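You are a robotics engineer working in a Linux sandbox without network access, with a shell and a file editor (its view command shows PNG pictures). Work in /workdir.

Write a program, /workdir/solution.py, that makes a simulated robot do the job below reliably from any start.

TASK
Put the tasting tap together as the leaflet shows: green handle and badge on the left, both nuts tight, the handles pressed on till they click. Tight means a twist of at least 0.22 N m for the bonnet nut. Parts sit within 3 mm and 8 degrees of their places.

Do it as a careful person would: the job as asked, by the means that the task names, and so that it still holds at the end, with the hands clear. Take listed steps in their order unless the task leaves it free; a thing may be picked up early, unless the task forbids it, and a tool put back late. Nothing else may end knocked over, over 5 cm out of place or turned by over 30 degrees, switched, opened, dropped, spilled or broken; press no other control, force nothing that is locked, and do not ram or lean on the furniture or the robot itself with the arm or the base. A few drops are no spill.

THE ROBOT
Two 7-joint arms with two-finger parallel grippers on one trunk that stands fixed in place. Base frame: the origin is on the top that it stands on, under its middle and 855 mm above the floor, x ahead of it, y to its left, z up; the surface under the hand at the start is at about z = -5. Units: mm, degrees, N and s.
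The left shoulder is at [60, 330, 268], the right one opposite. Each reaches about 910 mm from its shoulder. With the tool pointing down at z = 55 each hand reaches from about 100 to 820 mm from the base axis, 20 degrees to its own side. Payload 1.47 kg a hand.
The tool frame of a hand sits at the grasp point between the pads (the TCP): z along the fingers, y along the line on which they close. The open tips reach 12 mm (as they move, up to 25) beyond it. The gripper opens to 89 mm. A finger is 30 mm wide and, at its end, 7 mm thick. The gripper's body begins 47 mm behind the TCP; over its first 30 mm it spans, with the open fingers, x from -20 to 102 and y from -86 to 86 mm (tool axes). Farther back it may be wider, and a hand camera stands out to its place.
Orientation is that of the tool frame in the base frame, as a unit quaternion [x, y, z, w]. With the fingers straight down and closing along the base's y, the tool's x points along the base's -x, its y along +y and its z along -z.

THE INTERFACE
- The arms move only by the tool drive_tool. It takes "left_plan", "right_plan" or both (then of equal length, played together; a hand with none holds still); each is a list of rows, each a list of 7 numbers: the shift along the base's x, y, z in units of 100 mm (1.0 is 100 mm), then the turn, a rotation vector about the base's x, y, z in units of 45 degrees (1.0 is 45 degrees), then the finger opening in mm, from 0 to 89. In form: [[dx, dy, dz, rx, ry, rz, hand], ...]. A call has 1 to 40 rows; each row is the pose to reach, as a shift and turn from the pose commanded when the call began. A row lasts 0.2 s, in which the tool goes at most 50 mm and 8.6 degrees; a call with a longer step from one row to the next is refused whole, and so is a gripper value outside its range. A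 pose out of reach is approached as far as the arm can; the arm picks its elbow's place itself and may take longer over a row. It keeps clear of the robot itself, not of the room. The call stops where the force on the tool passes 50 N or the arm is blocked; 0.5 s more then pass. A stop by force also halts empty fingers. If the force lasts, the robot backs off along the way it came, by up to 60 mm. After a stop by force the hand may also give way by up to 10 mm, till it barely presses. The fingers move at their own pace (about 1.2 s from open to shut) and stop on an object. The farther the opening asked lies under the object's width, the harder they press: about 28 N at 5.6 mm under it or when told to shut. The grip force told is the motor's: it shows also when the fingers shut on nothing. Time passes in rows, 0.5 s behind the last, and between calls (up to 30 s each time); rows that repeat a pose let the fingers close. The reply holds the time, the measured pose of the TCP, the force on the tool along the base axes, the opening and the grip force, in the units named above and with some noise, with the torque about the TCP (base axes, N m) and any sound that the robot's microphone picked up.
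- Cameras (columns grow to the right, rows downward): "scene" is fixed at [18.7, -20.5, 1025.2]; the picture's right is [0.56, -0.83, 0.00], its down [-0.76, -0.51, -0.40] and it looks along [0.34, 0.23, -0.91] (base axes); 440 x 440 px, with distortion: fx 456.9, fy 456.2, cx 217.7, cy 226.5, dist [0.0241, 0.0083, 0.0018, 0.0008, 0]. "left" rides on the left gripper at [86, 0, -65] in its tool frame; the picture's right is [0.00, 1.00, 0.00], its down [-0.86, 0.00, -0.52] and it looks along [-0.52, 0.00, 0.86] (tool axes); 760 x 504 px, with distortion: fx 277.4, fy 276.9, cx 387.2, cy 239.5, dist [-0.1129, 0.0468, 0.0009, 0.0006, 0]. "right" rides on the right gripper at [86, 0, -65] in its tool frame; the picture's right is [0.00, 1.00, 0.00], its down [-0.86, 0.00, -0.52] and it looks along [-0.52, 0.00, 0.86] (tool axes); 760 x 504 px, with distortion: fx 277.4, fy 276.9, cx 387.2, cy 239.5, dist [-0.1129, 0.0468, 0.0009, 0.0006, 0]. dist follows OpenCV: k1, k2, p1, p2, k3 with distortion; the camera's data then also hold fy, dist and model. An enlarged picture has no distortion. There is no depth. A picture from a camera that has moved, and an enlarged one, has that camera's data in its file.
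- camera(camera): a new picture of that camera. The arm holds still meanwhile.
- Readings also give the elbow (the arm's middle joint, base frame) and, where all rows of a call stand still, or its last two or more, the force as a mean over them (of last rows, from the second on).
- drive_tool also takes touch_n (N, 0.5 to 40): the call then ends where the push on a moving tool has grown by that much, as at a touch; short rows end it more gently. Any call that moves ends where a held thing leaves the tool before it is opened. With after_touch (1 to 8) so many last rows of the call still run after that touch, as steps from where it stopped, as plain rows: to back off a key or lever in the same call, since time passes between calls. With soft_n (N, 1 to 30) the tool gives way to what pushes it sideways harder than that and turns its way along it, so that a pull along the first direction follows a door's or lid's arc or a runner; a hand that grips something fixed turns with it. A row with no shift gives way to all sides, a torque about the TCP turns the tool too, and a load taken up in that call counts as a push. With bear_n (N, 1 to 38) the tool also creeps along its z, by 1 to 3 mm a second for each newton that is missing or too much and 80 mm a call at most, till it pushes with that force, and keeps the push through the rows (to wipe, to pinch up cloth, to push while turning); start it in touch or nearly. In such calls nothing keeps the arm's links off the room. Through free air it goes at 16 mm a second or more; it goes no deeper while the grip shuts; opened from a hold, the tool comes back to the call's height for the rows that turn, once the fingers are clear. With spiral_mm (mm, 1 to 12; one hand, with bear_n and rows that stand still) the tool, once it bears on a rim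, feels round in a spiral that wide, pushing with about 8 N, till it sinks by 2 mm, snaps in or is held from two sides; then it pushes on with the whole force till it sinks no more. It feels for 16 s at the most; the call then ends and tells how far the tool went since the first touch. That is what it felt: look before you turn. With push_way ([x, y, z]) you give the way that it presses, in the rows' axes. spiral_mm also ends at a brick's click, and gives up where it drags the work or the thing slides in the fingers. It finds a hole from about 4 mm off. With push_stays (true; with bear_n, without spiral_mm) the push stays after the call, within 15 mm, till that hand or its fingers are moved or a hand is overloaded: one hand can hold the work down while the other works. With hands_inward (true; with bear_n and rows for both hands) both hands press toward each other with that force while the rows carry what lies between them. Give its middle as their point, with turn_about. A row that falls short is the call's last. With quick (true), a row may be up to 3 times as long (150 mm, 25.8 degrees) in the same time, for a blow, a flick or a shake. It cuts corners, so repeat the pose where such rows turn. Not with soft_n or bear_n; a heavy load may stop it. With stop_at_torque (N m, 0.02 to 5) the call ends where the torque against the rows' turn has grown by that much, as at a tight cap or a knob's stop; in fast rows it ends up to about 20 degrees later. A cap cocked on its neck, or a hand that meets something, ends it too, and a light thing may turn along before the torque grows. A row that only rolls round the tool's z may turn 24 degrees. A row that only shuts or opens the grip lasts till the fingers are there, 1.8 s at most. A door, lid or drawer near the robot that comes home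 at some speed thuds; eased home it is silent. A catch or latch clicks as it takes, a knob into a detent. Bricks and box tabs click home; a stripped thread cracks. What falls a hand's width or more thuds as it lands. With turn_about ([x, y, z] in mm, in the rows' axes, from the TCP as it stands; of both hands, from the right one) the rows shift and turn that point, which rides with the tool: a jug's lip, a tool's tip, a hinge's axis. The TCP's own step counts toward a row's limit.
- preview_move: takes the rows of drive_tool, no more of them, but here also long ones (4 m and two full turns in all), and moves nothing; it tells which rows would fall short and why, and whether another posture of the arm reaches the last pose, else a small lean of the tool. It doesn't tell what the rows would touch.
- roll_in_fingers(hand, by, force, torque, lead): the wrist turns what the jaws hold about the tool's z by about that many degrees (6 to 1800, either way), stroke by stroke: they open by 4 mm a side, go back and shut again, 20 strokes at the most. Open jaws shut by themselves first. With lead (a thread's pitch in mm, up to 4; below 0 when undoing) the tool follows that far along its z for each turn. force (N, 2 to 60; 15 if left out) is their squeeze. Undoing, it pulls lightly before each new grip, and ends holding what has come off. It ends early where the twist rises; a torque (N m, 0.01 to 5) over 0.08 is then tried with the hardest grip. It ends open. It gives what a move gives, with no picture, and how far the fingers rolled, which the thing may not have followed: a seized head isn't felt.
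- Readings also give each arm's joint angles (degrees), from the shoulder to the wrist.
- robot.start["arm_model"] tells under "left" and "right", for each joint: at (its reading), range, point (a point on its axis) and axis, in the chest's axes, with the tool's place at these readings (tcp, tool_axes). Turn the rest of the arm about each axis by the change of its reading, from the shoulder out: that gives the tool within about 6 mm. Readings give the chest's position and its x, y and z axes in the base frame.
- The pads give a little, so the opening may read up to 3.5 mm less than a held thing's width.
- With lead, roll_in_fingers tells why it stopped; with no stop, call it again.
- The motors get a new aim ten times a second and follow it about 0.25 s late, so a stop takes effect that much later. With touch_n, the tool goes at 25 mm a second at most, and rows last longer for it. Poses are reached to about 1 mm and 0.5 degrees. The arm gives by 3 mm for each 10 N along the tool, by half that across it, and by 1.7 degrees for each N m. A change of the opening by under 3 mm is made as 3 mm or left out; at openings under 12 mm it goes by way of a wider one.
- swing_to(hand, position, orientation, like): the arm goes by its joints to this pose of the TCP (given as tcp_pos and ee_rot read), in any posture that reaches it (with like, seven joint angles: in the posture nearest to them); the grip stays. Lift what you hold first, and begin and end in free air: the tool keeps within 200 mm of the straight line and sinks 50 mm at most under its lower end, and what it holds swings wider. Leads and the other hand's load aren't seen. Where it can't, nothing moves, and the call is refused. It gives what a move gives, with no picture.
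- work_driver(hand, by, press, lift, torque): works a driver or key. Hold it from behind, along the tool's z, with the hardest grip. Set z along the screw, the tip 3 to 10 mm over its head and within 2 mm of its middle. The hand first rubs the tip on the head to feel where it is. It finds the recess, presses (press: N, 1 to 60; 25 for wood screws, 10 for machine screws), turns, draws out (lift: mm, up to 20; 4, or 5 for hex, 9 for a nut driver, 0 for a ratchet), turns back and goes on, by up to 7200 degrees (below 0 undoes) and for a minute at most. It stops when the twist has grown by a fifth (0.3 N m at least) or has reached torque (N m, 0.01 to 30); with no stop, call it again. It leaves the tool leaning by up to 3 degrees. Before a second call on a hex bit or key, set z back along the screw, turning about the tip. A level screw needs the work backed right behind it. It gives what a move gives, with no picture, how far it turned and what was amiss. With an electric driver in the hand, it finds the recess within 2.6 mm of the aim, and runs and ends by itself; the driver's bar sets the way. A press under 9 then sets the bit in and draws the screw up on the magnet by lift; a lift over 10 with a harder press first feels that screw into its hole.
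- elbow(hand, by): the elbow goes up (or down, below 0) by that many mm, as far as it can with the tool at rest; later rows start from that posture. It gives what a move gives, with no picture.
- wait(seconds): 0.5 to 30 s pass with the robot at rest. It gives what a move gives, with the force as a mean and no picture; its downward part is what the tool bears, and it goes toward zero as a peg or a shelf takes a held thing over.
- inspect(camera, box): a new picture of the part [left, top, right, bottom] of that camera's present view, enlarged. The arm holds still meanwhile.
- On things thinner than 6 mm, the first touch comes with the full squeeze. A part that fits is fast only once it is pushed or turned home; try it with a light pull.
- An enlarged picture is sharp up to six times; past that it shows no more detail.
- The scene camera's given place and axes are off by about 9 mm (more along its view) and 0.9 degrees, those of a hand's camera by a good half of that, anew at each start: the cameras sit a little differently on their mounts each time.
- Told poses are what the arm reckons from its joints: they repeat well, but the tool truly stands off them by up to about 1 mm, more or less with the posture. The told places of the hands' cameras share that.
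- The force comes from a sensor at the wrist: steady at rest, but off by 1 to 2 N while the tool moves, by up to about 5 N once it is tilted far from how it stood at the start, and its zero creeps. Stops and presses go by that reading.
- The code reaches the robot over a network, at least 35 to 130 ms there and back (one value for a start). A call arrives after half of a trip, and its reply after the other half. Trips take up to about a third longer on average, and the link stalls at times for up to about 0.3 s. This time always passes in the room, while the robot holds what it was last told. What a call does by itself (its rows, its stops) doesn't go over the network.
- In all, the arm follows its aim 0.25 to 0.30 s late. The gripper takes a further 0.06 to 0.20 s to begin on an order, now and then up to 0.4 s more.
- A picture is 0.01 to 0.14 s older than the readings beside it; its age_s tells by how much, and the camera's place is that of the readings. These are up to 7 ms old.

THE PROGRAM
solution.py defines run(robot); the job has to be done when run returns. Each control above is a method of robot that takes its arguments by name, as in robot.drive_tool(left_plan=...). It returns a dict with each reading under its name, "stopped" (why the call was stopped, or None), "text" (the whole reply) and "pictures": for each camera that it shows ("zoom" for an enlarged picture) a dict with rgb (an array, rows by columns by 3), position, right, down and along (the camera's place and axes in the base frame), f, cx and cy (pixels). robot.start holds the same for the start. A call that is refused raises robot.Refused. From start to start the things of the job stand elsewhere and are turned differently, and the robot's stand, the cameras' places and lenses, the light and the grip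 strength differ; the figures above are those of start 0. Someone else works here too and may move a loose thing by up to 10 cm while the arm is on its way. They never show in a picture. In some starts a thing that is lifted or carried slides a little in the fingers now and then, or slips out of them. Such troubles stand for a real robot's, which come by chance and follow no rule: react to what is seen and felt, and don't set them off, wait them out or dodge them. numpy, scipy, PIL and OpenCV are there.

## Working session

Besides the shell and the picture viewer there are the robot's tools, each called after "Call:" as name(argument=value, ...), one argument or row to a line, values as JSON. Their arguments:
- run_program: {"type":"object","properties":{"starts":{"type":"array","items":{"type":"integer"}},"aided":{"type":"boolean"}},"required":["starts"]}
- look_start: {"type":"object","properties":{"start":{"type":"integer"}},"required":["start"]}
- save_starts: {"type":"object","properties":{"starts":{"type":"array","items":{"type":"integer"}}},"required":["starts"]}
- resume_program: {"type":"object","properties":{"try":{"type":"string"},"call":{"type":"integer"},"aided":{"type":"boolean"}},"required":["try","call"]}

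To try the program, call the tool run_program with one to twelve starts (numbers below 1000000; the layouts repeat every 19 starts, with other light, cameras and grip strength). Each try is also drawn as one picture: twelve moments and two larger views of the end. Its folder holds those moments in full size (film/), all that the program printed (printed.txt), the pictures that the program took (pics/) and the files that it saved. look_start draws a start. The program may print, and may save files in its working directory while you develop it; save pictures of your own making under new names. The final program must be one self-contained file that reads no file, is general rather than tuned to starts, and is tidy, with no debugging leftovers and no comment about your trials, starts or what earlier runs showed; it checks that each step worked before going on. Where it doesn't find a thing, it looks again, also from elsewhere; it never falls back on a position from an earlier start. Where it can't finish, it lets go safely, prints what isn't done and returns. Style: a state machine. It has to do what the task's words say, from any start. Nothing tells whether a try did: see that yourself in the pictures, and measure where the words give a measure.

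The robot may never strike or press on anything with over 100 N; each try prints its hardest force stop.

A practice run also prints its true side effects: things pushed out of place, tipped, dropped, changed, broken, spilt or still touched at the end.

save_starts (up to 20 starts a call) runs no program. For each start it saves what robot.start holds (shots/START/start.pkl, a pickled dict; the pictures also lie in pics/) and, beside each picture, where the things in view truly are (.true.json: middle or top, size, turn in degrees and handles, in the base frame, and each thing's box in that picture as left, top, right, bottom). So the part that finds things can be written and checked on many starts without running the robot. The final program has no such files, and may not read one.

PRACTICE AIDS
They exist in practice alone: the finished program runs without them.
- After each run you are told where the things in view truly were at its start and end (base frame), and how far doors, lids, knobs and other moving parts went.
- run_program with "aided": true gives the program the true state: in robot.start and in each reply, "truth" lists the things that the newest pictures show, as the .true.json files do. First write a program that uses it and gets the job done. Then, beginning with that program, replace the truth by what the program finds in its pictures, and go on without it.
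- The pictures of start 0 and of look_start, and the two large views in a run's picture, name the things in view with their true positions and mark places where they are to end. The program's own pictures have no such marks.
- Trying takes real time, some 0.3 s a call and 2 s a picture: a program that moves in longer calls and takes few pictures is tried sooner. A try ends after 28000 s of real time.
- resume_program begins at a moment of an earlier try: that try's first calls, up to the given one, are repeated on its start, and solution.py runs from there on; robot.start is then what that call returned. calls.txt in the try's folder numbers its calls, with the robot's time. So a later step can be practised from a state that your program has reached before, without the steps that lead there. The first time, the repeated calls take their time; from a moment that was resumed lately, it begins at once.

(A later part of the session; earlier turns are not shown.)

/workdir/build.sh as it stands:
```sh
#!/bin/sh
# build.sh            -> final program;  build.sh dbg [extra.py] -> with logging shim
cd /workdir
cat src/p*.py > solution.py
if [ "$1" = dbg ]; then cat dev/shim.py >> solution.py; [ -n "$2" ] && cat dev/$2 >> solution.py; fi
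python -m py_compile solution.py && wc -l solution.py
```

```bash
cd /workdir && cat src/p6_job.py
```

```text
# ---------------------------------------------------------------- the job

LOOKOUTS = [(20, 265, 90), (30, 200, 10), (-40, 110, 165)]      # x, y and the camera's heading; mirrored for the right arm
# How far a part may be shifted and turned in the fingers
FIRM, SLID, SWUNG = (0.4, 0.3, 0.4, 0.3, 0.4, 0.3), (3, 0.5, 4, 0.4, 0.8, 0.4), (5, 1, 6, 4, 12, 4)


class State(Enum):
    SURVEY = auto()
    CALIBRATE = auto()
    FIND = auto()
    APPROACH = auto()
    DRAG = auto()
    GRASP = auto()
    CARRY = auto()
    HOLD_OUT = auto()
    TAKE_OVER = auto()
    INSERT = auto()
    CHECK = auto()
    TIGHTEN = auto()
    PRESS = auto()
    SET_DOWN = auto()
    RECOVER = auto()
    FINISH = auto()
    DONE = auto()


class Job:
    """The state machine. Each state is a method that returns the next state; any trouble leads to RECOVER."""
    PATIENCE = 12       # troubles in one step after which the job is given up

    def __init__(self, robot):
        self.robot = robot
        self.arms = {side: Arm(robot, side) for side in ("right", "left")}
        self.arm = self.arms["right"]       # the arm at work
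        self.todo, self.done, self.loose = leaflet(), [], []
        self.first_views = {}               # what each calibrated arm saw from its lookouts before anything was moved
        self.take = self.grip = None        # how the part in work is taken, and the tool's pose in its frame
        self.holding = False
        self.begin_step()

    def begin_step(self):
        self.troubles, self.offered, self.fastened = 0, False, False

    def run(self):
        state = State.SURVEY
        while state is not State.DONE:
            try:
                state = getattr(self, state.name.lower())()
            except (Trouble, self.robot.Refused) as trouble:
                print(f"{state.name}: {trouble}")
                self.troubles += 1
                state = State.RECOVER
            if state is not State.DONE and self.troubles > self.PATIENCE + 4 * (state in (State.RECOVER, State.SET_DOWN)):
                state = State.FINISH

    # What the states share

    @property
    def step(self):
        return self.todo[0]

    @property
    def play(self):
        """How far a seat may be off its known place. The tower stands loose, so after troubles it is sought more widely."""
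        return 1 + min(self.troubles, 6) / 2

    @property
    def wanted(self):
        return [part for part in self.loose if part.shape is self.step.shape]

    def nearest_arms(self):
        """Both arms, first the one on whose side the wanted parts lie."""
        side = np.mean([(inv(self.arm.tower) @ part.pose)[1, 3] for part in self.wanted])
        return sorted(self.arms.values(), key=lambda arm: -side * arm.sign)

    def other(self, arm):
        return self.arms["left" if arm.side == "right" else "right"]

    def assembly(self, arm, but=None):
        """Balls that cover what sits on top of the tower, but for that on one tap."""
        seated = self.done + (self.todo[:1] if self.offered and not self.holding else [])
        balls = [moved(step.seat, step.shape.balls) for step in seated if step.shape is not GRID and (but is None or step.tap != but)]
        return moved(arm.tower, np.concatenate(balls + [moved(TAPS[side] @ shift(z=COLLAR_Z), COLLAR.balls) for side in TAPS if side != but]))

    def planner(self, part=None, tap=None, arm=None):
        """A planner that avoids everything but the given part with its holder, and what is on the given tap."""
        arm = arm or self.arm
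        holders = moved(arm.tower, HOLDER_BALLS)
        if part is not None and angle(part.pose[:3, 2], UP) < 10:
            holders = holders[np.linalg.norm(holders[:, :2] - part.pose[:2, 3], axis=1) > 6]
        loose = [other.balls for other in self.loose if other is not part]
        if self.holding and arm is not self.arm:
            loose.append(moved(self.arm.tool, self.load(self.grip)))
        return Planner(arm, self.other(arm), np.concatenate([holders, self.assembly(arm, tap), *loose]), self.troubles)

    def go(self, paths, penalty=0.0, tap=None):
        """Takes the hand to the start of the best of some paths in the tower's frame. Gives that path's index, or None."""
        arm = self.arm
        load, opening, margin = (self.load(self.grip), arm.release, -1) if self.holding else (None, arm.width, 1)
        choices = self.planner(tap=tap).choices(arm.tower @ np.array(paths), [opening], penalty, margin)
        for _, index, q in sorted(choices, key=lambda choice: choice[0] + apart(arm.q, choice[2]))[:12]:
            if self.planner().travel(q, load):
                return index
        return None

    def reach(self, paths):
        """Takes either empty hand to the start of one of some paths to the seat, and gives that path."""
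        for arm in (self.arm, self.other(self.arm)):
            self.use(arm)
            index = self.go(paths, tap=self.step.tap)
            if index is not None:
                return arm.tower @ np.array(paths[index])
        raise Trouble(f"no hand finds a way to the {self.step.name}")

    def look_out(self, index):
        """Takes the arm at work to one of the places from which it sees its half of the board. It parks at the first."""
        arm, (x, y, spin) = self.arm, LOOKOUTS[index]
        poses = [shift(x, arm.sign * y - 15, z) @ turn(z=arm.sign * spin) @ turn(x=180) for z in (400, 340)]
        if np.linalg.norm(step_between(arm.tool, arm.tower @ poses[0])) > 3 and self.go([[pose] for pose in poses], np.array([0, 9])) is None:
            raise Trouble(f"the {arm.side} arm finds no way to its lookout")

    def use(self, arm):
        if arm is not self.arm:
            self.look_out(0)
            self.arm = arm

    def ways_to_take(self, arm, parts):
        """The ways in which an arm can take one of the parts to its seat, and those in which it can only move it."""
        step, direct, others = self.step, [], []
        for room, part in product((20, 9), parts):
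            if not direct or direct[0].cost > 7:
                takes = self.planner(part, arm=arm).takes(part, step.handling, room)
                direct += self.planner(part, step.tap, arm).transfers(takes, arm.tower @ step.seat, step.handling)
                others += takes[:12:3]
                direct.sort(key=lambda take: take.cost)
        return direct, sorted(others, key=lambda take: take.cost)

    def prospect(self, part):
        """The cost of taking a part to its seat with the arm at work."""
        return min((take.cost for take in self.ways_to_take(self.arm, [part])[0]), default=50)

    def load(self, grip):
        """Balls that cover the part, in the frame of the tool that holds it."""
        return moved(inv(grip), self.step.shape.balls)

    def measure_grip(self, *sigmas):
        """Finds how the part sits in the fingers."""
        arm = self.arm
        arm.settle()
        fit = arm.measure(self.step.shape, arm.tool @ inv(self.grip), *sigmas, pivot=arm.tool @ shift(z=18))
        if fit.edges < 0.45 or arm.width < 3:
            raise Trouble(f"the {self.step.name} isn't seen in the fingers")
        self.grip = inv(fit.pose) @ arm.tool

    def measure_seat(self):
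        """The seat's pose, as the camera sees it from where the hand is. Notes it if the tower has moved."""
        seat = self.arm.tower @ self.step.seat
        if self.step.landmark is None:
            return seat
        shape, height = self.step.landmark
        fit = self.arm.measure(shape, seat @ shift(z=height), (0.8 * self.play, 0.8 * self.play, 0.15, 0, 0, 0))
        offset = place(fit.pose) - along(seat, height)
        if fit.edges < 0.5 or np.linalg.norm(offset) > 2.5 * self.play:
            return seat
        if fit.edges > 0.7 and np.linalg.norm(offset) > 2:
            for arm in self.arms.values():
                arm.tower = shift(*offset) @ arm.tower
        return shift(*offset) @ seat

    def feel_in(self, goal, enough, search=False):
        """Lowers the held part gently till the tool is at goal, giving way to what guides it. Tells whether it got there."""
        arm, idle, aside = self.arm, self.arm.force, np.zeros(3)
        for _ in range(4):
            before = arm.tool[2, 3]
            arm.line(shift(*aside) @ shift(z=-1.5) @ goal, 2, touch=5)
            if arm.tool[2, 3] - goal[2, 3] < enough or arm.tool[2, 3] > before - 0.5:
                break
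            aside += 0.2 * (arm.force - idle) * [1, 1, 0]
        if search and arm.tool[2, 3] - goal[2, 3] > enough:
            arm.bear(10, spiral_mm=3)
        return arm.tool[2, 3] - goal[2, 3] < enough

    def let_go(self, way_out):
        self.arm.grip(self.arm.release)
        self.holding = False
        for pose in way_out:
            self.arm.line(pose, 15)

    def upright_grips(self, pose):
        """Of the grips that can't be told from the present one, those in which the tool is steepest with the part at pose."""
        grips = self.step.handling.alike(self.grip)
        slopes = angle((pose @ grips)[:, :3, 2], -UP)
        return grips[slopes < slopes.min() + 3]

    def resting_places(self):
        """Where the held part could be put for a new grip: its free holders, and the spots with most room for it and the hand."""
        arm, shape, planner = self.arm, self.step.shape, self.planner()
        places = [Part(shape, arm.tower @ shift(*spot), IN_HOLDER) for spot in HOLDERS.get(shape, ()) if shape.middle > TALL]
        places = [part for part in places if all(ball_gap(part.balls, other.balls) > 0 for other in self.loose)]
        spots = np.array(list(product(range(-120, 101, 10), arm.sign * np.arange(140, 301, 20), [0])))
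        for tilt, way in product([tilt for tilt, _ in shape.rests if shape.middle * tilt[2, 2] < TALL], range(0, 360, 30)):
            poses = twist(np.c_[spots, 0 * spots]) @ shape.resting(tilt, way)
            outline, poses = apply(poses, shape.extent), arm.tower @ poses
            flat = (within(outline, BOARD, -15) & ~within(outline, BASE, 5) & (outline[..., 0] < RAIL - 5)).all(1)
            room = np.where(flat, ball_gap(moved(poses, shape.balls), planner.balls), 0)
            hand_room = planner.hand_gaps(poses @ self.upright_grips(poses[0])[0], arm.release)[1]
            merit = np.minimum(room, 45) + 3 * np.minimum(hand_room, 15) + spots[:, 0] / 50
            places += [Part(shape, poses[i], RESTING) for i in np.argsort(-merit) if room[i] > 6][:15:7]
        return places

    # The states

    def survey(self):
        """Finds the board, and takes both hands to its ends."""
        views = [View(self.robot.camera(camera="scene")["pictures"]["scene"])] + [arm.camera() for arm in self.arms.values()]
        tower, score = find_board(views)
        if score < 0.15:
            self.arm.line(shift(x=-20) @ self.arm.aim @ turn(z=10))
            raise Trouble("the work board isn't seen")
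        for self.arm in self.arms.values():
            self.arm.tower, self.arm.opening = tower, 40.0
            through_frame = max((inv(tower) @ self.arm.tool)[1, 3] - 240, 0)
            self.arm.line(shift(*(-through_frame * tower[:3, 1])) @ self.arm.aim)
            self.look_out(0)
        ends = {arm: arm.camera() for arm in self.arms.values()}
        tower, _ = find_board([*views[1:], *ends.values()])
        for arm, view in ends.items():
            arm.tower, arm.gains = tower, arm.gains / colour_cast(view, tower)
        self.first_views = {}
        return State.CALIBRATE

    def calibrate(self):
        """Measures the tower and the camera's mount and looks round, with one arm after the other."""
        self.use(next(arm for arm in self.arms.values() if arm not in self.first_views))
        arm, calibration = self.arm, Calibration(self.arm)
        for spin, roll, pitch in ((170, 0, 0), (100, -35, 0), (10, -10, -25), (60, 20, -10), (140, -10, -30), (50, -20, 20), (90, 0, 0)):
            poses = [[shift(-30, 0, 192) @ turn(arm.sign * roll * share, pitch * share) @ turn(z=arm.sign * spin + more)
                      @ turn(x=180) @ shift(z=-95)] for share in (1, 0.7, 0.4, 0) for more in (0, -15, 15)]
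            if self.go(poses, np.repeat([0, 2, 4, 6], 3)) is not None:
                calibration.look()
            if len(calibration.looks) >= 5 and calibration.error < 2:
                break
        else:
            raise Trouble(f"the {arm.side} camera doesn't see the taps well")
        views = {}
        for index in reversed(range(len(LOOKOUTS))):
            self.look_out(index)
            views[index] = arm.camera()
        self.first_views[arm] = views
        return State.FIND if len(self.first_views) == 2 else State.CALIBRATE

    def find(self):
        """Looks for all loose parts, from one lookout after the other till the wanted one is among them."""
        wanted, shapes = self.step.shape, [step.shape for step in self.todo]
        first = self.arms["left" if wanted in LEFT_PARTS else "right"]
        self.loose, seen = [part for part in self.loose if part.shape is not wanted], []
        for index, arm in product(np.roll(range(len(LOOKOUTS)), -(self.troubles // 3)), (first, self.other(first))):
            self.use(arm)
            self.look_out(index)
            search = Search(arm, arm.camera(), self.first_views[arm][index], np.r_[moved(arm.tower, np.r_[TOWER, BOTTLES]), self.assembly(arm)])
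            for shape in sorted(dict.fromkeys(shapes), key=lambda shape: PLAINNESS.index(shape.colour)):
                if shape is wanted:
                    seen += search.parts(shape, shapes.count(shape))
                elif (shape in LEFT_PARTS) == (arm.side == "left"):
                    parts = search.parts(shape, shapes.count(shape))
                    parts += [replace(part, score=min(part.score, CLEAR)) for part in self.loose if part.shape is shape]
                    self.loose = [part for part in self.loose if part.shape is not shape] + clearest(parts, shapes.count(shape))
            if any(part.score > CLEAR for part in seen):
                seen = [part for part in seen if part.score > CLEAR]
                break
        if not seen:
            self.offered = True
            raise Trouble(f"the {self.step.name} isn't found")
        self.loose += clearest(seen, shapes.count(wanted))
        return State.APPROACH

    def approach(self):
        """Takes the open hand over a part, with a grip that suits the seat or else one that gets the part elsewhere."""
        spare = []
        for arm in self.nearest_arms() + [None]:
            takes, others = self.ways_to_take(arm, self.wanted) if arm else (spare, [])
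            spare = spare + others
            for take in takes[:12]:
                if arm is None or self.planner(take.part, arm=arm).route(take.q, take.then, take.hold.width, self.load(take.grip)):
                    self.use(take.arm)
                    self.arm.grip(take.opening)
                    if self.planner().travel(take.q):
                        self.take = take
                        return State.GRASP
        return State.DRAG

    def drag(self):
        """Draws a part that no grip reaches into the open, gently and only as far as nothing resists."""
        for arm, part in product(self.nearest_arms(), [part for part in self.wanted if part.sigma != IN_HOLDER]):
            for way, q in islice(self.planner(part, arm=arm).drags(part, self.step.handling), 12):
                self.use(arm)
                arm.grip(0)
                if self.planner().travel(q):
                    if arm.line(way[1], 4, touch=3):
                        raise Trouble(f"something is in the way of the {self.step.name}")
                    arm.line(way[2], 2, touch=3)
                    arm.lift(-1)
                    for a, b in pairwise(way[2:]):
                        arm.line(b @ inv(a) @ arm.aim, 1.5, touch=8)
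                    self.troubles += 1
                    return State.FIND
        raise Trouble(f"the {self.step.name} is out of reach")

    def grasp(self):
        """Measures the part from close by and once more on the way down, takes it and lifts it."""
        step, arm, take, part = self.step, self.arm, self.take, self.take.part
        for stage in (1, 3):
            seen, planned = Closeup(arm, [part]).part(), part.pose
            if seen is None or seen.score < CLEAR - 0.01 * self.troubles - 0.04:
                raise Trouble(f"the {step.name} is no longer where it was")
            part.pose, part.sigma, way = seen.pose, seen.sigma, way_down(seen.pose @ take.grip)
            if np.linalg.norm(step_between(planned @ take.grip, way[-1])) > 7:
                self.troubles += 1
                return State.APPROACH
            arm.line(way[stage], 4, touch=5)
            if np.linalg.norm(place(arm.tool) - place(way[stage])) > 3:
                raise Trouble(f"something is in the way of the {step.name}")
        arm.grip(step.handling.squeeze)
        if not 0.6 * take.hold.width < arm.width < take.hold.width + 5:
            self.let_go(way[:1])
            raise Trouble(f"the fingers missed the {step.name}")
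        self.holding, self.grip = True, inv(part.pose) @ arm.tool
        self.loose.remove(part)
        if arm.line(way[1], 6) or arm.line(way[0]):
            raise Trouble(f"the {step.name} didn't come along")
        return State.CARRY

    def carry(self):
        """Takes the part to the start of its way in, if the grip allows that."""
        step = self.step
        self.measure_grip(SLID, SWUNG)
        if step.shape is GRID and self.grip[2, 2] > 0:
            return State.HOLD_OUT
        self.offered, grips = True, step.handling.alike(self.grip)
        ways = [way_in(step.seat, step.handling, grip) for grip in grips]
        index = self.go(ways, step.handling.reversal(grips, self.grip), step.tap) if self.take.hold.seats else None
        if index is None:
            self.troubles += 1
            return State.SET_DOWN
        self.grip = grips[index]
        return State.INSERT

    def hold_out(self):
        """Brings a part that is held from below face to face with the other hand, high over the tower."""
        step, handling, giver, taker = self.step, self.step.handling, self.arm, self.other(self.arm)
        planner = self.planner(arm=taker)
        suited = [hold for hold in handling.holds if hold.seats and planner.puts(hold, taker.tower @ step.seat, handling)]
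        meetings = [shift(x, y, z) @ turn(x=90 * giver.sign) @ turn(z=spin)
                    for x, y, z, spin in product((-30, 50), (-100, 0), (330, 400), range(0, 360, 45))]
        options = [(tool, hold, grip) for tool, hold in product(meetings, suited or handling.holds[:1]) for grip in handling.alike(hold.grip)]
        paths = [[tool @ inv(self.grip) @ grip @ shift(z=z) for z in (-70, 0)] for tool, _, grip in options]
        costs, joints = planner.rate(taker.tower @ np.array(paths), [30], 5)
        index = self.go([[tool @ shift(z=-90), tool] for tool, _, _ in options], costs.min(1) + [hold.cost for _, hold, _ in options])
        if index is None:
            raise Trouble(f"the hands find no place to pass the {step.name}")
        tool, hold, grip = options[index]
        part = Part(step.shape, taker.tower @ tool @ inv(self.grip), HELD_OUT)
        self.take = Take(0, taker, part, hold, grip, joints[index, costs[index].argmin()], 30)
        taker.grip(self.take.opening)
        if not self.planner(arm=taker).travel(self.take.q) or giver.line(giver.tower @ tool, 15):
            raise Trouble("the hands don't get to each other")
        return State.TAKE_OVER

    def take_over(self):
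        """The other hand measures the part that is held out and takes it; only then the first one lets go."""
        take, taker, start = self.take, self.take.arm, self.take.arm.aim
        for distance in (25, 0):
            fit = taker.measure(take.part.shape, take.part.pose, take.part.sigma)
            if not fit.good or taker.line(fit.pose @ take.grip @ shift(z=-distance), 3, touch=4):
                break
        else:
            taker.grip(self.step.handling.squeeze)
        if abs(taker.width - take.hold.width) > 3:
            taker.grip(take.opening)
            taker.line(start, 15)
            raise Trouble(f"the {taker.side} hand doesn't get hold of the {self.step.name}")
        try:
            self.let_go([self.arm.aim @ shift(z=-90)])
            self.look_out(0)
        finally:
            self.arm, self.holding, self.grip = taker, True, take.grip
        return State.CARRY

    def insert(self):
        """Lines the part up with its seat by sight, feels it in and lets go."""
        step, arm, handling = self.step, self.arm, self.step.handling
        arm.sounds, seat = "", self.measure_seat()
        self.measure_grip(FIRM, SLID, SWUNG)
        way = [seat @ shift(*mark) @ self.grip for mark in handling.way_in]
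        if any(arm.line(pose, 4, touch=5) for pose in way):
            raise Trouble(f"the {step.name} met something on its way in")
        if not self.feel_in(seat @ shift(z=handling.proud) @ self.grip, handling.enough, self.troubles and not handling.squeeze):
            raise Trouble(f"the {step.name} doesn't go in")
        self.let_go(way[::-1])
        return State.CHECK

    def check(self):
        """Looks whether the part is on its seat, if need be from other sides too, and whether it is still to be fastened."""
        step, play = self.step, self.play
        seat, proud = self.arm.tower @ step.seat, step.handling.proud
        over = shift(step.seat[0, 3], step.seat[1, 3], max(step.seat[2, 3] + 140, 310))
        for spin in (None, 170, 90):
            if spin and self.go([[over @ turn(z=self.arm.sign * spin + more) @ turn(x=180)] for more in (0, -20, 20)]) is None:
                continue
            fit = self.arm.measure(step.shown, seat @ shift(z=0 if self.fastened else proud),
                                   (play, play, 1, 1, 1, 2), (play, play, 5, 2, 2, 2))
            x, y, height = apply(inv(seat) @ fit.pose, [step.shown.middle * UP])[0] - step.shown.middle * UP
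            if fit.good and np.hypot(x, y) < 1 + 2 * play and -3 < height < proud + 3 and angle(fit.pose[:3, 2], UP) < 8:
                break
        else:
            self.offered = self.fastened = False
            raise Trouble(f"the {step.name} isn't on its seat")
        if proud and not (self.fastened and height < 3):
            self.troubles += self.fastened
            return State.TIGHTEN if step.shape is NUT else State.PRESS
        self.done.append(self.todo.pop(0))
        self.begin_step()
        return State.FIND if self.todo else State.FINISH

    def tighten(self):
        """Screws the nut down till the wrist feels the torque."""
        rest = self.step.seat @ shift(z=self.step.handling.proud)
        above, *_, hold = self.reach([[rest @ turn(z=spin + roll) @ shift(z=z) @ turn(x=180)
                                       for z, roll in ((95, 0), (28, -65), (28, 65), (28, 0))] for spin in ALL_ROUND])
        arm, nut, play = self.arm, self.arm.tower @ rest, 0.7 * self.play
        arm.grip(52)
        fit = arm.measure(NUT, nut, (play, play, 0.3, 0, 0, 0), (play, play, 4, 0, 0, 0))
        if not fit.good or arm.line(fit.pose @ inv(nut) @ hold, 5, touch=6):
            raise Trouble(f"the fingers don't get round the {self.step.name}")
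        for _ in range(4):
            stopped = arm.read(self.robot.roll_in_fingers(hand=arm.side, by=1260, force=15, torque=NUT_TORQUE, lead=THREAD_PITCH))
            if stopped or arm.tool[2, 3] < hold[2, 3] - 12:
                break
        arm.aim, arm.opening = arm.tool, arm.width
        arm.lift(above[2, 3] - arm.tool[2, 3])
        if "torque asked for" not in str(stopped):
            raise Trouble(f"the {self.step.name} didn't come tight ({stopped})")
        self.fastened = True
        return State.CHECK

    def press(self):
        """Presses the handle down with the shut fingers, harder and harder till it clicks."""
        top = self.step.seat @ shift(z=85 + fingertip(0))
        _, touch = self.reach([[top @ turn(z=spin) @ shift(z=z) @ turn(x=180) for z in (20, -5)] for spin in ALL_ROUND])
        arm = self.arm
        arm.grip(0)
        arm.line(touch, 2, touch=4)
        for force in (22, 30, 38, 38):
            arm.bear(force)
            arm.drive([(0, 0, -0.5 * min(self.troubles, 4), 0, 0, 0)] * 2)
            if "snap" in arm.sounds or "click" in arm.sounds:
                self.fastened = True
                break
        arm.lift(40)
        arm.aim = arm.tool
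        arm.grip(40)
        if not self.fastened:
            raise Trouble(f"the {self.step.name} didn't click")
        return State.CHECK

    def set_down(self):
        """Puts the part down, if possible where it can be taken with a grip that suits its seat."""
        arm, options = self.arm, []
        for rest in self.resting_places():
            grips = self.upright_grips(rest.pose)[:None if rest.sigma == IN_HOLDER else 1]
            paths = np.array([way_down(shift(z=height) @ rest.pose @ grip) for height in (0, 4, 10) for grip in grips])
            choices = self.planner(rest).choices(paths, [arm.width, arm.release], np.repeat([0, 2, 5], len(grips)))
            options += [(cost + apart(arm.q, q) + angle(rest.pose[:3, 2], UP) / 60, rest, paths[i], q) for cost, i, q in choices[:1]]
        options = sorted(options, key=lambda option: option[0])[:24:2]
        for _, rest, way, q in sorted(options, key=lambda option: option[0] + self.prospect(option[1])):
            if self.planner().travel(q, self.load(self.grip)):
                if not self.feel_in(way[-1], 4 if rest.sigma == IN_HOLDER else 15):
                    raise Trouble(f"the {self.step.name} can't be put down here")
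                self.let_go(way[:1])
                self.offered = False
                return State.FIND
        raise Trouble(f"there is no place to put the {self.step.name} down")

    def recover(self):
        """Backs off, and goes on from what the hand holds."""
        arm, squeeze = self.arm, self.step.handling.squeeze
        arm.aim = arm.tool
        if len(self.first_views) < 2:
            return State.SURVEY
        self.planner(self.take and self.take.part, self.step.tap).back_off()
        self.holding = self.holding and arm.width > max(squeeze + 0.3, 2)
        if self.holding:
            return State.SET_DOWN if self.troubles % 4 == 0 or self.troubles >= self.PATIENCE else State.CARRY
        arm.grip(max(arm.opening, 40))
        return State.CHECK if self.offered else State.FIND

    def finish(self):
        """Takes the hands clear and tells what is left."""
        try:
            self.look_out(0)
        except (Trouble, self.robot.Refused) as trouble:
            print(f"FINISH: {trouble}")
        print("Not done: " + ", ".join(step.name for step in self.todo) if self.todo else "The tap is assembled.")
        return State.DONE


def run(robot):
    Job(robot).run()
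```

```bash
cd /workdir && cat src/p4_plan.py
```

```text
# ---------------------------------------------------------------- planning

# The bench's bay round the board, in the tower's frame: bench top, board, tower base, tray, the board's rail,
# side frame, the leaning leaflet in three steps, the back frame, the strip where the drinks are kept, curtain and window.
FAR = 3000
BAY = np.array([((-FAR, -FAR, -FAR), (FAR, FAR, -9)), ((*BOARD[0], -FAR), (*BOARD[1], 0)), ((*BASE[0], 0), (*BASE[1], 12)),
                ((-98, -89, 0), (-13, 89, 21)), ((RAIL, BOARD[0][1], 0), (*BOARD[1], 26)), ((-135, 390, 0), (FAR, FAR, FAR)),
                *(((x, LEAFLET_END, -9), (FAR, FAR, z)) for x, z in ((165, 90), (205, 180), (255, 270))),
                ((315, -FAR, 0), (FAR, FAR, FAR)), ((-10, -FAR, -9), (FAR, -485, 270)), ((-125, -FAR, -9), (FAR, -485, 165)),
                ((-250, 560, -FAR), (FAR, FAR, FAR)), ((-FAR, 480, -FAR), (FAR, FAR, 330))], float)
TOWER = np.concatenate([rod((58, 0, 20), (58, 0, 150), 27), rod((58, -72, 163), (58, 72, 163), 29),
                        rod((58, -30, 194), (58, 30, 194), 12)] + [moved(tap, np.r_[
                            rod((0, 0, 150), (0, 0, 168), 15), rod((10, 0, 163), (62, 0, 163), 13),
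                            rod((-5, 0, 143), (-20, 0, 116), 7)]) for tap in TAPS.values()])
BOTTLES = np.concatenate([rod((x, y, -5), (x, y, 235), 37.5, 0.45) for x, y in ((28, -471), (126, -463))])
MAST = np.r_[rod((35, 0, 20), (35, 0, 90), 65), rod((35, 0, 150), (35, 0, 800), 25)]
SHYNESS = np.array([0, 0, 0, 15])       # any nearer to the robot itself, the controller throws the elbow round
RUNG, SIDESTEPS = shift(z=30), np.array([shift(x, y, z) for x, y, z in hoops((30, 0))])


def box_gap(points, low, high):
    out = np.maximum(low - points, points - high)
    return np.linalg.norm(np.maximum(out, 0), axis=-1) + np.minimum(out.max(-1), 0)


def ball_gap(some, others):
    """Least distance between a set of balls (on the last axis but one) and other balls."""
    apart = np.linalg.norm(some[..., :, None, :3] - others[..., None, :, :3], axis=-1)
    return (apart - some[..., :, None, 3] - others[..., None, :, 3]).min((-1, -2))


class Planner:
    """Finds postures and ways for one arm that keep clear of the bay, of the robot and of the given balls.
    The more troubles there have been, the more it varies its choices."""

    def __init__(self, arm, other, balls, troubles):
        self.arm, self.chain, self.to_tower, self.troubles = arm, arm.chain, inv(arm.tower), troubles
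        robot = np.concatenate([MAST, other.chain.links(other.q[None])[0]]) + SHYNESS
        self.balls = np.concatenate([balls, moved(arm.tower, np.r_[TOWER, BOTTLES]), robot, moved(other.tool, HAND_BALLS)])
        self.column = rod(self.chain.points[0] * [1, 1, 0], self.chain.points[0], 45)

    def bay_gap(self, points):
        points = points @ self.to_tower[:3, :3].T + place(self.to_tower)
        return np.min([box_gap(points, low, high) for low, high in BAY], 0)

    def hand_gaps(self, tools, width):
        """Least distance of the fingers' ends from the bay, and any other least distance of the hand."""
        blocks = fingers(width) + HAND
        dots = np.concatenate([block.dots(16 if block.high[2] > 0 else 40) for block in blocks])
        bay = self.bay_gap(apply(tools, dots))
        near = np.linalg.norm(self.balls[:, :3] - along(tools, -70)[:, None], axis=2).min(0) < 190 + self.balls[:, 3]
        centres, radii = apply(inv(tools), self.balls[near, :3]), self.balls[near, 3]
        gaps = [(box_gap(centres, block.low, block.high) - radii).min(1, initial=60) for block in blocks]
        return bay[:, dots[:, 2] > 0].min(1), np.min(gaps + [bay[:, dots[:, 2] <= 0].min(1)], 0)

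    def arm_gap(self, q):
        links = self.chain.links(q)
        hand = np.concatenate([links[:, -5:], moved(self.chain.forward(q)[0], HAND_BALLS * [1, 1, 1, 0.7])], 1) + SHYNESS
        return np.min([(self.bay_gap(links[:, 3:, :3]) - links[:, 3:, 3]).min(1), ball_gap(links[:, 3:], self.balls),
                       ball_gap(hand, self.column), ball_gap(hand, links[:, :4])], 0)

    def rate(self, paths, widths, margin):
        """Rates paths of tool poses. Gives each posture's cost, infinite if it won't do, and its joints at the path's start."""
        cost = np.where(angle(paths[:, -1, :3, 2], -UP) < 100, 0.0, np.inf)
        for k in range(paths.shape[1] - 1, -1, -1):
            for width in widths:
                live = np.flatnonzero(np.isfinite(cost))
                if len(live):
                    tips, rest = self.hand_gaps(paths[live, k], width)
                    cost[live] = np.maximum(cost[live], np.where((tips > 0) & (rest > margin), 8 / (np.maximum(rest, 0) + 2), np.inf))
        live = np.flatnonzero(np.isfinite(cost))
        ends = self.chain.postures(paths[live if len(live) else [0], -1])
        total, joints = np.full((len(paths), ends.shape[1]), np.inf), np.zeros((len(paths),) + ends.shape[1:])
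        which, posture = np.nonzero(self.chain.slack(ends[:len(live)]) > 0)
        if len(which):
            q, slack, gap = ends[which, posture], np.inf, np.inf
            for k in range(paths.shape[1] - 1, -1, -1):
                q = self.chain.follow(q, paths[live[which], k])
                slack = np.minimum(slack, self.chain.slack(q))
                if k in (0, paths.shape[1] - 1):
                    gap = np.minimum(gap, self.arm_gap(np.nan_to_num(q)))
            strain = np.abs(q - ends[which, posture]).max(1) / 30 + np.abs(q[:, 2]) / 150 + (q[:, 4] / 120) ** 4
            rating = cost[live[which]] + 30 / (np.abs(gap) + 5) + 5 / (np.abs(slack) + 3) + strain
            total[live[which], posture] = np.where((slack > 0) & (gap > 8), rating, np.inf)
            joints[live[which], posture] = np.nan_to_num(q)
        return total, joints

    def choices(self, paths, widths, penalty=0.0, margin=1.0):
        """(cost, index of the path, joints at its start) of all that will do, the best first."""
        cost, joints = self.rate(paths, widths, margin)
        whim = np.clip(self.troubles - 1, 0, 3) * np.random.default_rng(self.troubles).random(len(cost))
        cost = cost + (penalty + whim)[:, None]
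        order = zip(*np.unravel_index(np.argsort(cost, axis=None), cost.shape))
        return [(cost[i, j], i, joints[i, j]) for i, j in order if np.isfinite(cost[i, j])]

    def blindness(self, tools, point):
        """A cost for what stands between the camera and a point."""
        eyes = place(tools @ self.arm.camera_on_tool)[..., None, :]
        share = np.linspace(0.1, 0.8, 7)[:, None]
        cone = eyes + share * (point - eyes)
        near = self.balls[np.linalg.norm(self.balls[:, :3] - point, axis=1).argsort()[:50]]
        return np.clip(-ball_gap(np.concatenate([cone, 20 * share + 0 * cone[..., :1]], -1), near), 0, 20) / 4

    def takes(self, part, handling, room):
        """Ways to take a part with the fingers opened that much wider than it, the best first."""
        found = []
        for width in dict.fromkeys(hold.width for hold in handling.holds):
            options = [(hold, grip) for hold in handling.holds if hold.width == width
                       for grip in handling.alike(hold.grip) if angle((part.pose @ grip)[:3, 2], -UP) < 65]
            if options:
                opening, paths = min(width + room, 89), np.array([way_down(part.pose @ grip) for _, grip in options])
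                penalty = self.blindness(paths[:, :2], part.middle).max(1) + [hold.cost + 20 / room for hold, _ in options]
                found += [Take(cost, self.arm, part, *options[i], q, opening) for cost, i, q in self.choices(paths, [opening, width], penalty)]
        return sorted(found, key=lambda take: take.cost)

    def puts(self, hold, seat, handling):
        """The choices for putting a part on seat with a hold."""
        return self.choices(np.array([way_in(seat, handling, grip) for grip in handling.alike(hold.grip)]), [hold.width + 14])

    def transfers(self, takes, seat, handling):
        """The best of takes after which the part can be put on seat, each with the posture to do that from."""
        found = []
        for hold in dict.fromkeys(take.hold for take in takes if take.hold.seats):
            mine = [take for take in takes if take.hold is hold][:25]
            if found and mine[0].cost > min(take.cost for take in found):
                break
            grips, puts = handling.alike(hold.grip), self.puts(hold, seat, handling)
            pairs = [replace(take, then=q, cost=take.cost + cost + handling.reversal(grips[i], take.grip)
                             + apart(self.arm.q, take.q) + apart(take.q, q)) for take, (cost, i, q) in product(mine, puts[:25])]
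            found += sorted(pairs, key=lambda take: take.cost)[:12:3]
        return sorted(found, key=lambda take: take.cost)

    def pulls(self, part, handling):
        """Shifts that get a part into the open without rubbing on much, first those after which it can be taken."""
        pulls = hoops((20, 0), (50, 0), count=16)
        track = twist(np.c_[pulls, 0 * pulls][:, None] * np.linspace(0.2, 1, 5)[:, None])
        rubs = -np.minimum(ball_gap(moved(track, part.balls), self.balls), 0).mean(1)
        rubs -= 4 * np.minimum(self.bay_gap(apply(track @ part.pose, part.shape.extent)).min(-1), 0).mean(1)
        over = moved(track[:, -1] @ shift(*part.middle), np.array([(0, 0, 40, 60), (0, 0, 130, 110)]))
        room = np.minimum(ball_gap(over, self.balls), 10) + (self.bay_gap(over[..., :3]) - over[..., 3]).min(1)
        pulls = [track[i, -1] for i in np.argsort(rubs - room / 4) if rubs[i] < rubs.min() + 8]
        return chain((pull for pull in pulls if self.takes(replace(part, pose=pull @ part.pose), handling, 20)), pulls)

    def drags(self, part, handling):
        """Ways to draw a part along with the shut fingers, the best first: tool poses, and the joints at their start.
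        The finger tips catch in the slats of the grid, and go down behind anything else."""
        hooks = np.array([hook(*angles) for angles in product(range(0, 360, 20), (15, 35, 48, 56), range(0, 360, 45))])
        for pull in self.pulls(part, handling):
            lane = shift(*part.middle) @ turn(z=heading(place(pull)))
            x, y, z = apply(inv(lane) @ part.pose, part.shape.extent).T
            rear = x[np.abs(y) < 15].min()
            behind, level = (0, 2) if part.shape is GRID else (rear - 3, z[(np.abs(y) < 15) & (x < rear + 6)].max())
            clear, tools = shift(z=z.max() - level + 12), lane @ shift(behind, 0, level) @ hooks
            down = np.stack([clear @ tools @ shift(z=-30), clear @ tools, tools], 1)
            paths = np.concatenate([down, pull @ down[:, ::-1]], 1)
            cramped = np.linalg.norm((along(paths, -WRIST) - self.chain.points[0])[..., :2], axis=2).min(1) < 150
            penalty = np.where(cramped, np.inf, angle(tools[:, :3, 2], -UP) / 30)
            yield from ((paths[i], q) for _, i, q in self.choices(paths, [0], penalty)[:12:4])

    def gaps(self, q, width, load):
        """For each posture, how far the fingers' ends, the hand, the arm and the load keep off anything."""
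        tools = self.chain.forward(q)[0]
        gaps = [*self.hand_gaps(tools, width), self.arm_gap(q) - 2]
        if load is not None:
            balls = moved(tools, load)
            gaps += [ball_gap(balls, self.balls), (self.bay_gap(balls[..., :3]) - balls[..., 3]).min(1)]
        return np.transpose(gaps)

    def climb(self, q, width, load=None):
        """Postures along a rise from q, as far as that is free. Low down, it steps aside from what is above."""
        ladder, least, tightest = [q], np.minimum(self.gaps(q[None], width, load) - 1, 2), min(self.chain.slack(q) - 2, -1)

        def step(q, shifts):
            q = self.chain.follow(q, shifts @ self.chain.forward(q)[0])
            return np.nan_to_num(q), np.minimum((self.gaps(np.nan_to_num(q), width, load) - least).min(1), 20 * (self.chain.slack(q) - tightest))

        while len(ladder) < 17 and (height := self.chain.forward(ladder[-1][None])[0][0, 2, 3]) < 440:
            q, room = step(ladder[-1][None], RUNG)
            if room[0] < 0 and height < 200:
                q, room = step(np.tile(ladder[-1], (len(SIDESTEPS), 1)), SIDESTEPS)
                room = np.where(room < 0, room, FAR + step(q, RUNG @ RUNG)[1])
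            if room.max() < 0:
                break
            ladder.append(q[room.argmax()])
        return np.array(ladder)

    def free(self, q0, q1, width, load):
        """Whether the straight way in joint space is clear."""
        gaps = self.gaps(np.linspace(q0, q1, 3 + int(np.abs((q1 - q0) * [1, 1, 1, 1, 1, 1, 0.4]).max() / 4)), width, load)
        out = 2 * np.arange(len(gaps))[:, None] - 2
        return (gaps >= np.minimum(18, np.minimum(gaps[0] + out, gaps[-1] + out[::-1]))).all()

    def route(self, q0, q1, width, load=None, level=0):
        """A rise from q0, postures to swing through and a descent to q1, as near a level as is free; or None."""
        up, down = self.climb(q0, width, load), self.climb(q1, width, load)
        off_up, off_down = (np.abs(self.chain.forward(ladder)[0][:, 2, 3] - level) for ladder in (up, down))
        pairs = {(min(i, len(up) - 1), min(j, len(down) - 1)) for i, j in product((0, 1, 3, 5, 7, 9, 11, 13, 16), repeat=2)}
        for i, j in sorted(pairs, key=lambda pair: off_up[pair[0]] + off_down[pair[1]]):
            if self.free(up[i], down[j], width, load):
                return up[:i + 1], [], down[j::-1]
        stops = np.array([self.arm.tower @ shift(x, self.arm.sign * y, z) @ turn(z=spin) @ turn(x=180)
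                          for x, y, z, spin in product((-40, 70), (60, 200), (300, 410), (0, 90, 180, 270))])
        detours = sorted((q for _, _, q in self.choices(stops[:, None], [width])), key=lambda q: apart(q0, q) + apart(q, q1))
        for q in detours[:40]:
            i = next((i for i in range(len(up))[::-3] if self.free(up[i], q, width, load)), None)
            j = next((j for j in range(len(down))[::-3] if i is not None and self.free(q, down[j], width, load)), None)
            if j is not None:
                return up[:i + 1], [q], down[j::-1]
        return None

    def halves(self, q0, q1):
        """Splits a swing till each piece keeps near its chord."""
        start, middle, end = place(self.chain.forward(np.linspace(q0, q1, 3))[0])
        bulge = middle - (start + end) / 2
        if np.linalg.norm(bulge) < 90 and bulge[2] > -25:
            return [q1]
        return self.halves(q0, (q0 + q1) / 2) + self.halves((q0 + q1) / 2, q1)

    def can_walk(self, ladder):
        """Whether the arm gets along the rungs in the posture that it has, which a swing doesn't hit exactly."""
        q = np.concatenate(list(accumulate(self.chain.forward(ladder)[0], self.chain.follow, initial=self.arm.q[None])))
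        return self.chain.slack(q).min() > -2.5 and self.arm_gap(q).min() > -3

    def walk(self, ladder):
        """Moves the hand along the rungs of a rise or descent. Returns why it stopped short, if it did."""
        rungs = place(self.chain.forward(ladder)[0])
        return self.arm.trace(np.c_[rungs[1:] - rungs[0], 0 * rungs[1:]]) if len(ladder) > 1 else None

    def travel(self, q, load=None):
        """Takes the arm to posture q. A load goes by a low way, unless the swing is wide or refused. False if there is no way."""
        arm, width, goal = self.arm, max(self.arm.width, self.arm.opening), self.chain.forward(q[None])[0]
        wide = np.abs(q - arm.q)[2:6].max() > 60
        for level in (470,) if wide else (240 if load is None else 0, 470):
            way = self.route(arm.q, q, width, load, level)
            if way is None:
                break
            up, detour, down = way
            stopped = self.walk(up)
            try:
                for a, b in pairwise([up[-1], *detour, down[0]]):
                    for piece in self.halves(a, b):
                        stopped = stopped or arm.swing(piece)
            except arm.robot.Refused:
                continue
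            if not stopped and not self.can_walk(down):
                break
            stopped = stopped or self.walk(down)
            if stopped or np.linalg.norm(place(arm.tool) - place(goal)) > 5:
                raise Trouble(f"the {arm.side} arm stopped on its way ({stopped})")
            return True
        return False

    def back_off(self):
        """Lifts the hand off what it touches, as far as there is room."""
        arm = self.arm
        if arm.tool[2, 3] < 380:
            arm.lift(15, 8)
            self.walk(self.climb(arm.q, arm.width)[:3])


@dataclass(eq=False)
class Take:
    """A way to take a part: the grip, the posture and opening to start from, and the posture to carry it to."""
    cost: float
    arm: Arm
    part: Part
    hold: Hold
    grip: np.ndarray
    q: np.ndarray
    opening: float
    then: np.ndarray = None


def apart(q0, q1):
    """Cost of the swing between two postures."""
    return np.abs(q1 - q0).max() / 200 + np.abs(q1 - q0)[:6].max() / 200


def hook(way, lean, spin):
    """A leaning pose of the shut fingers in which they reach 5 mm below the origin and touch it from behind."""
    tilt = turn(z=way) @ turn(x=180 - lean) @ turn(z=spin)
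    dots = apply(tilt, SHUT_PADS)
    level = dots[:, 2].min() + 5
    x, y, _ = dots[dots[:, 2] < level + 1].T
    return shift(-x.max(), -y[x > x.max() - 3].mean(), -level) @ tilt


def way_down(tool, height=70.0):
    """Tool poses from above to a grasp, as steeply as the plane of the fingers allows."""
    y = tool[:3, 1]
    poses = np.tile(tool, (4, 1, 1))
    poses[:, :3, 3] += np.outer([height, height / 2, height / 5, 0], unit(UP - y[2] * y))
    return poses


def way_in(seat, handling, grip):
    """Tool poses that take a part, held with grip, to where it rests on its seat."""
    marks = np.array(handling.way_in + [(0, 0, handling.proud)], float)
    marks = np.concatenate([spread(a, b, 30)[:-1] for a, b in pairwise(marks)] + [marks[-1:]])
    return seat @ twist(np.c_[marks, 0 * marks]) @ grip
```

```bash
cd /workdir && ./build.sh dbg && rm -rf /tmp/src_032 && cp -r src /tmp/src_032; df -h /workdir | tail -1; du -sh runs
```

```text
1892 solution.py
/dev/vda        252G   13G   70G  15% /
11G	runs
```

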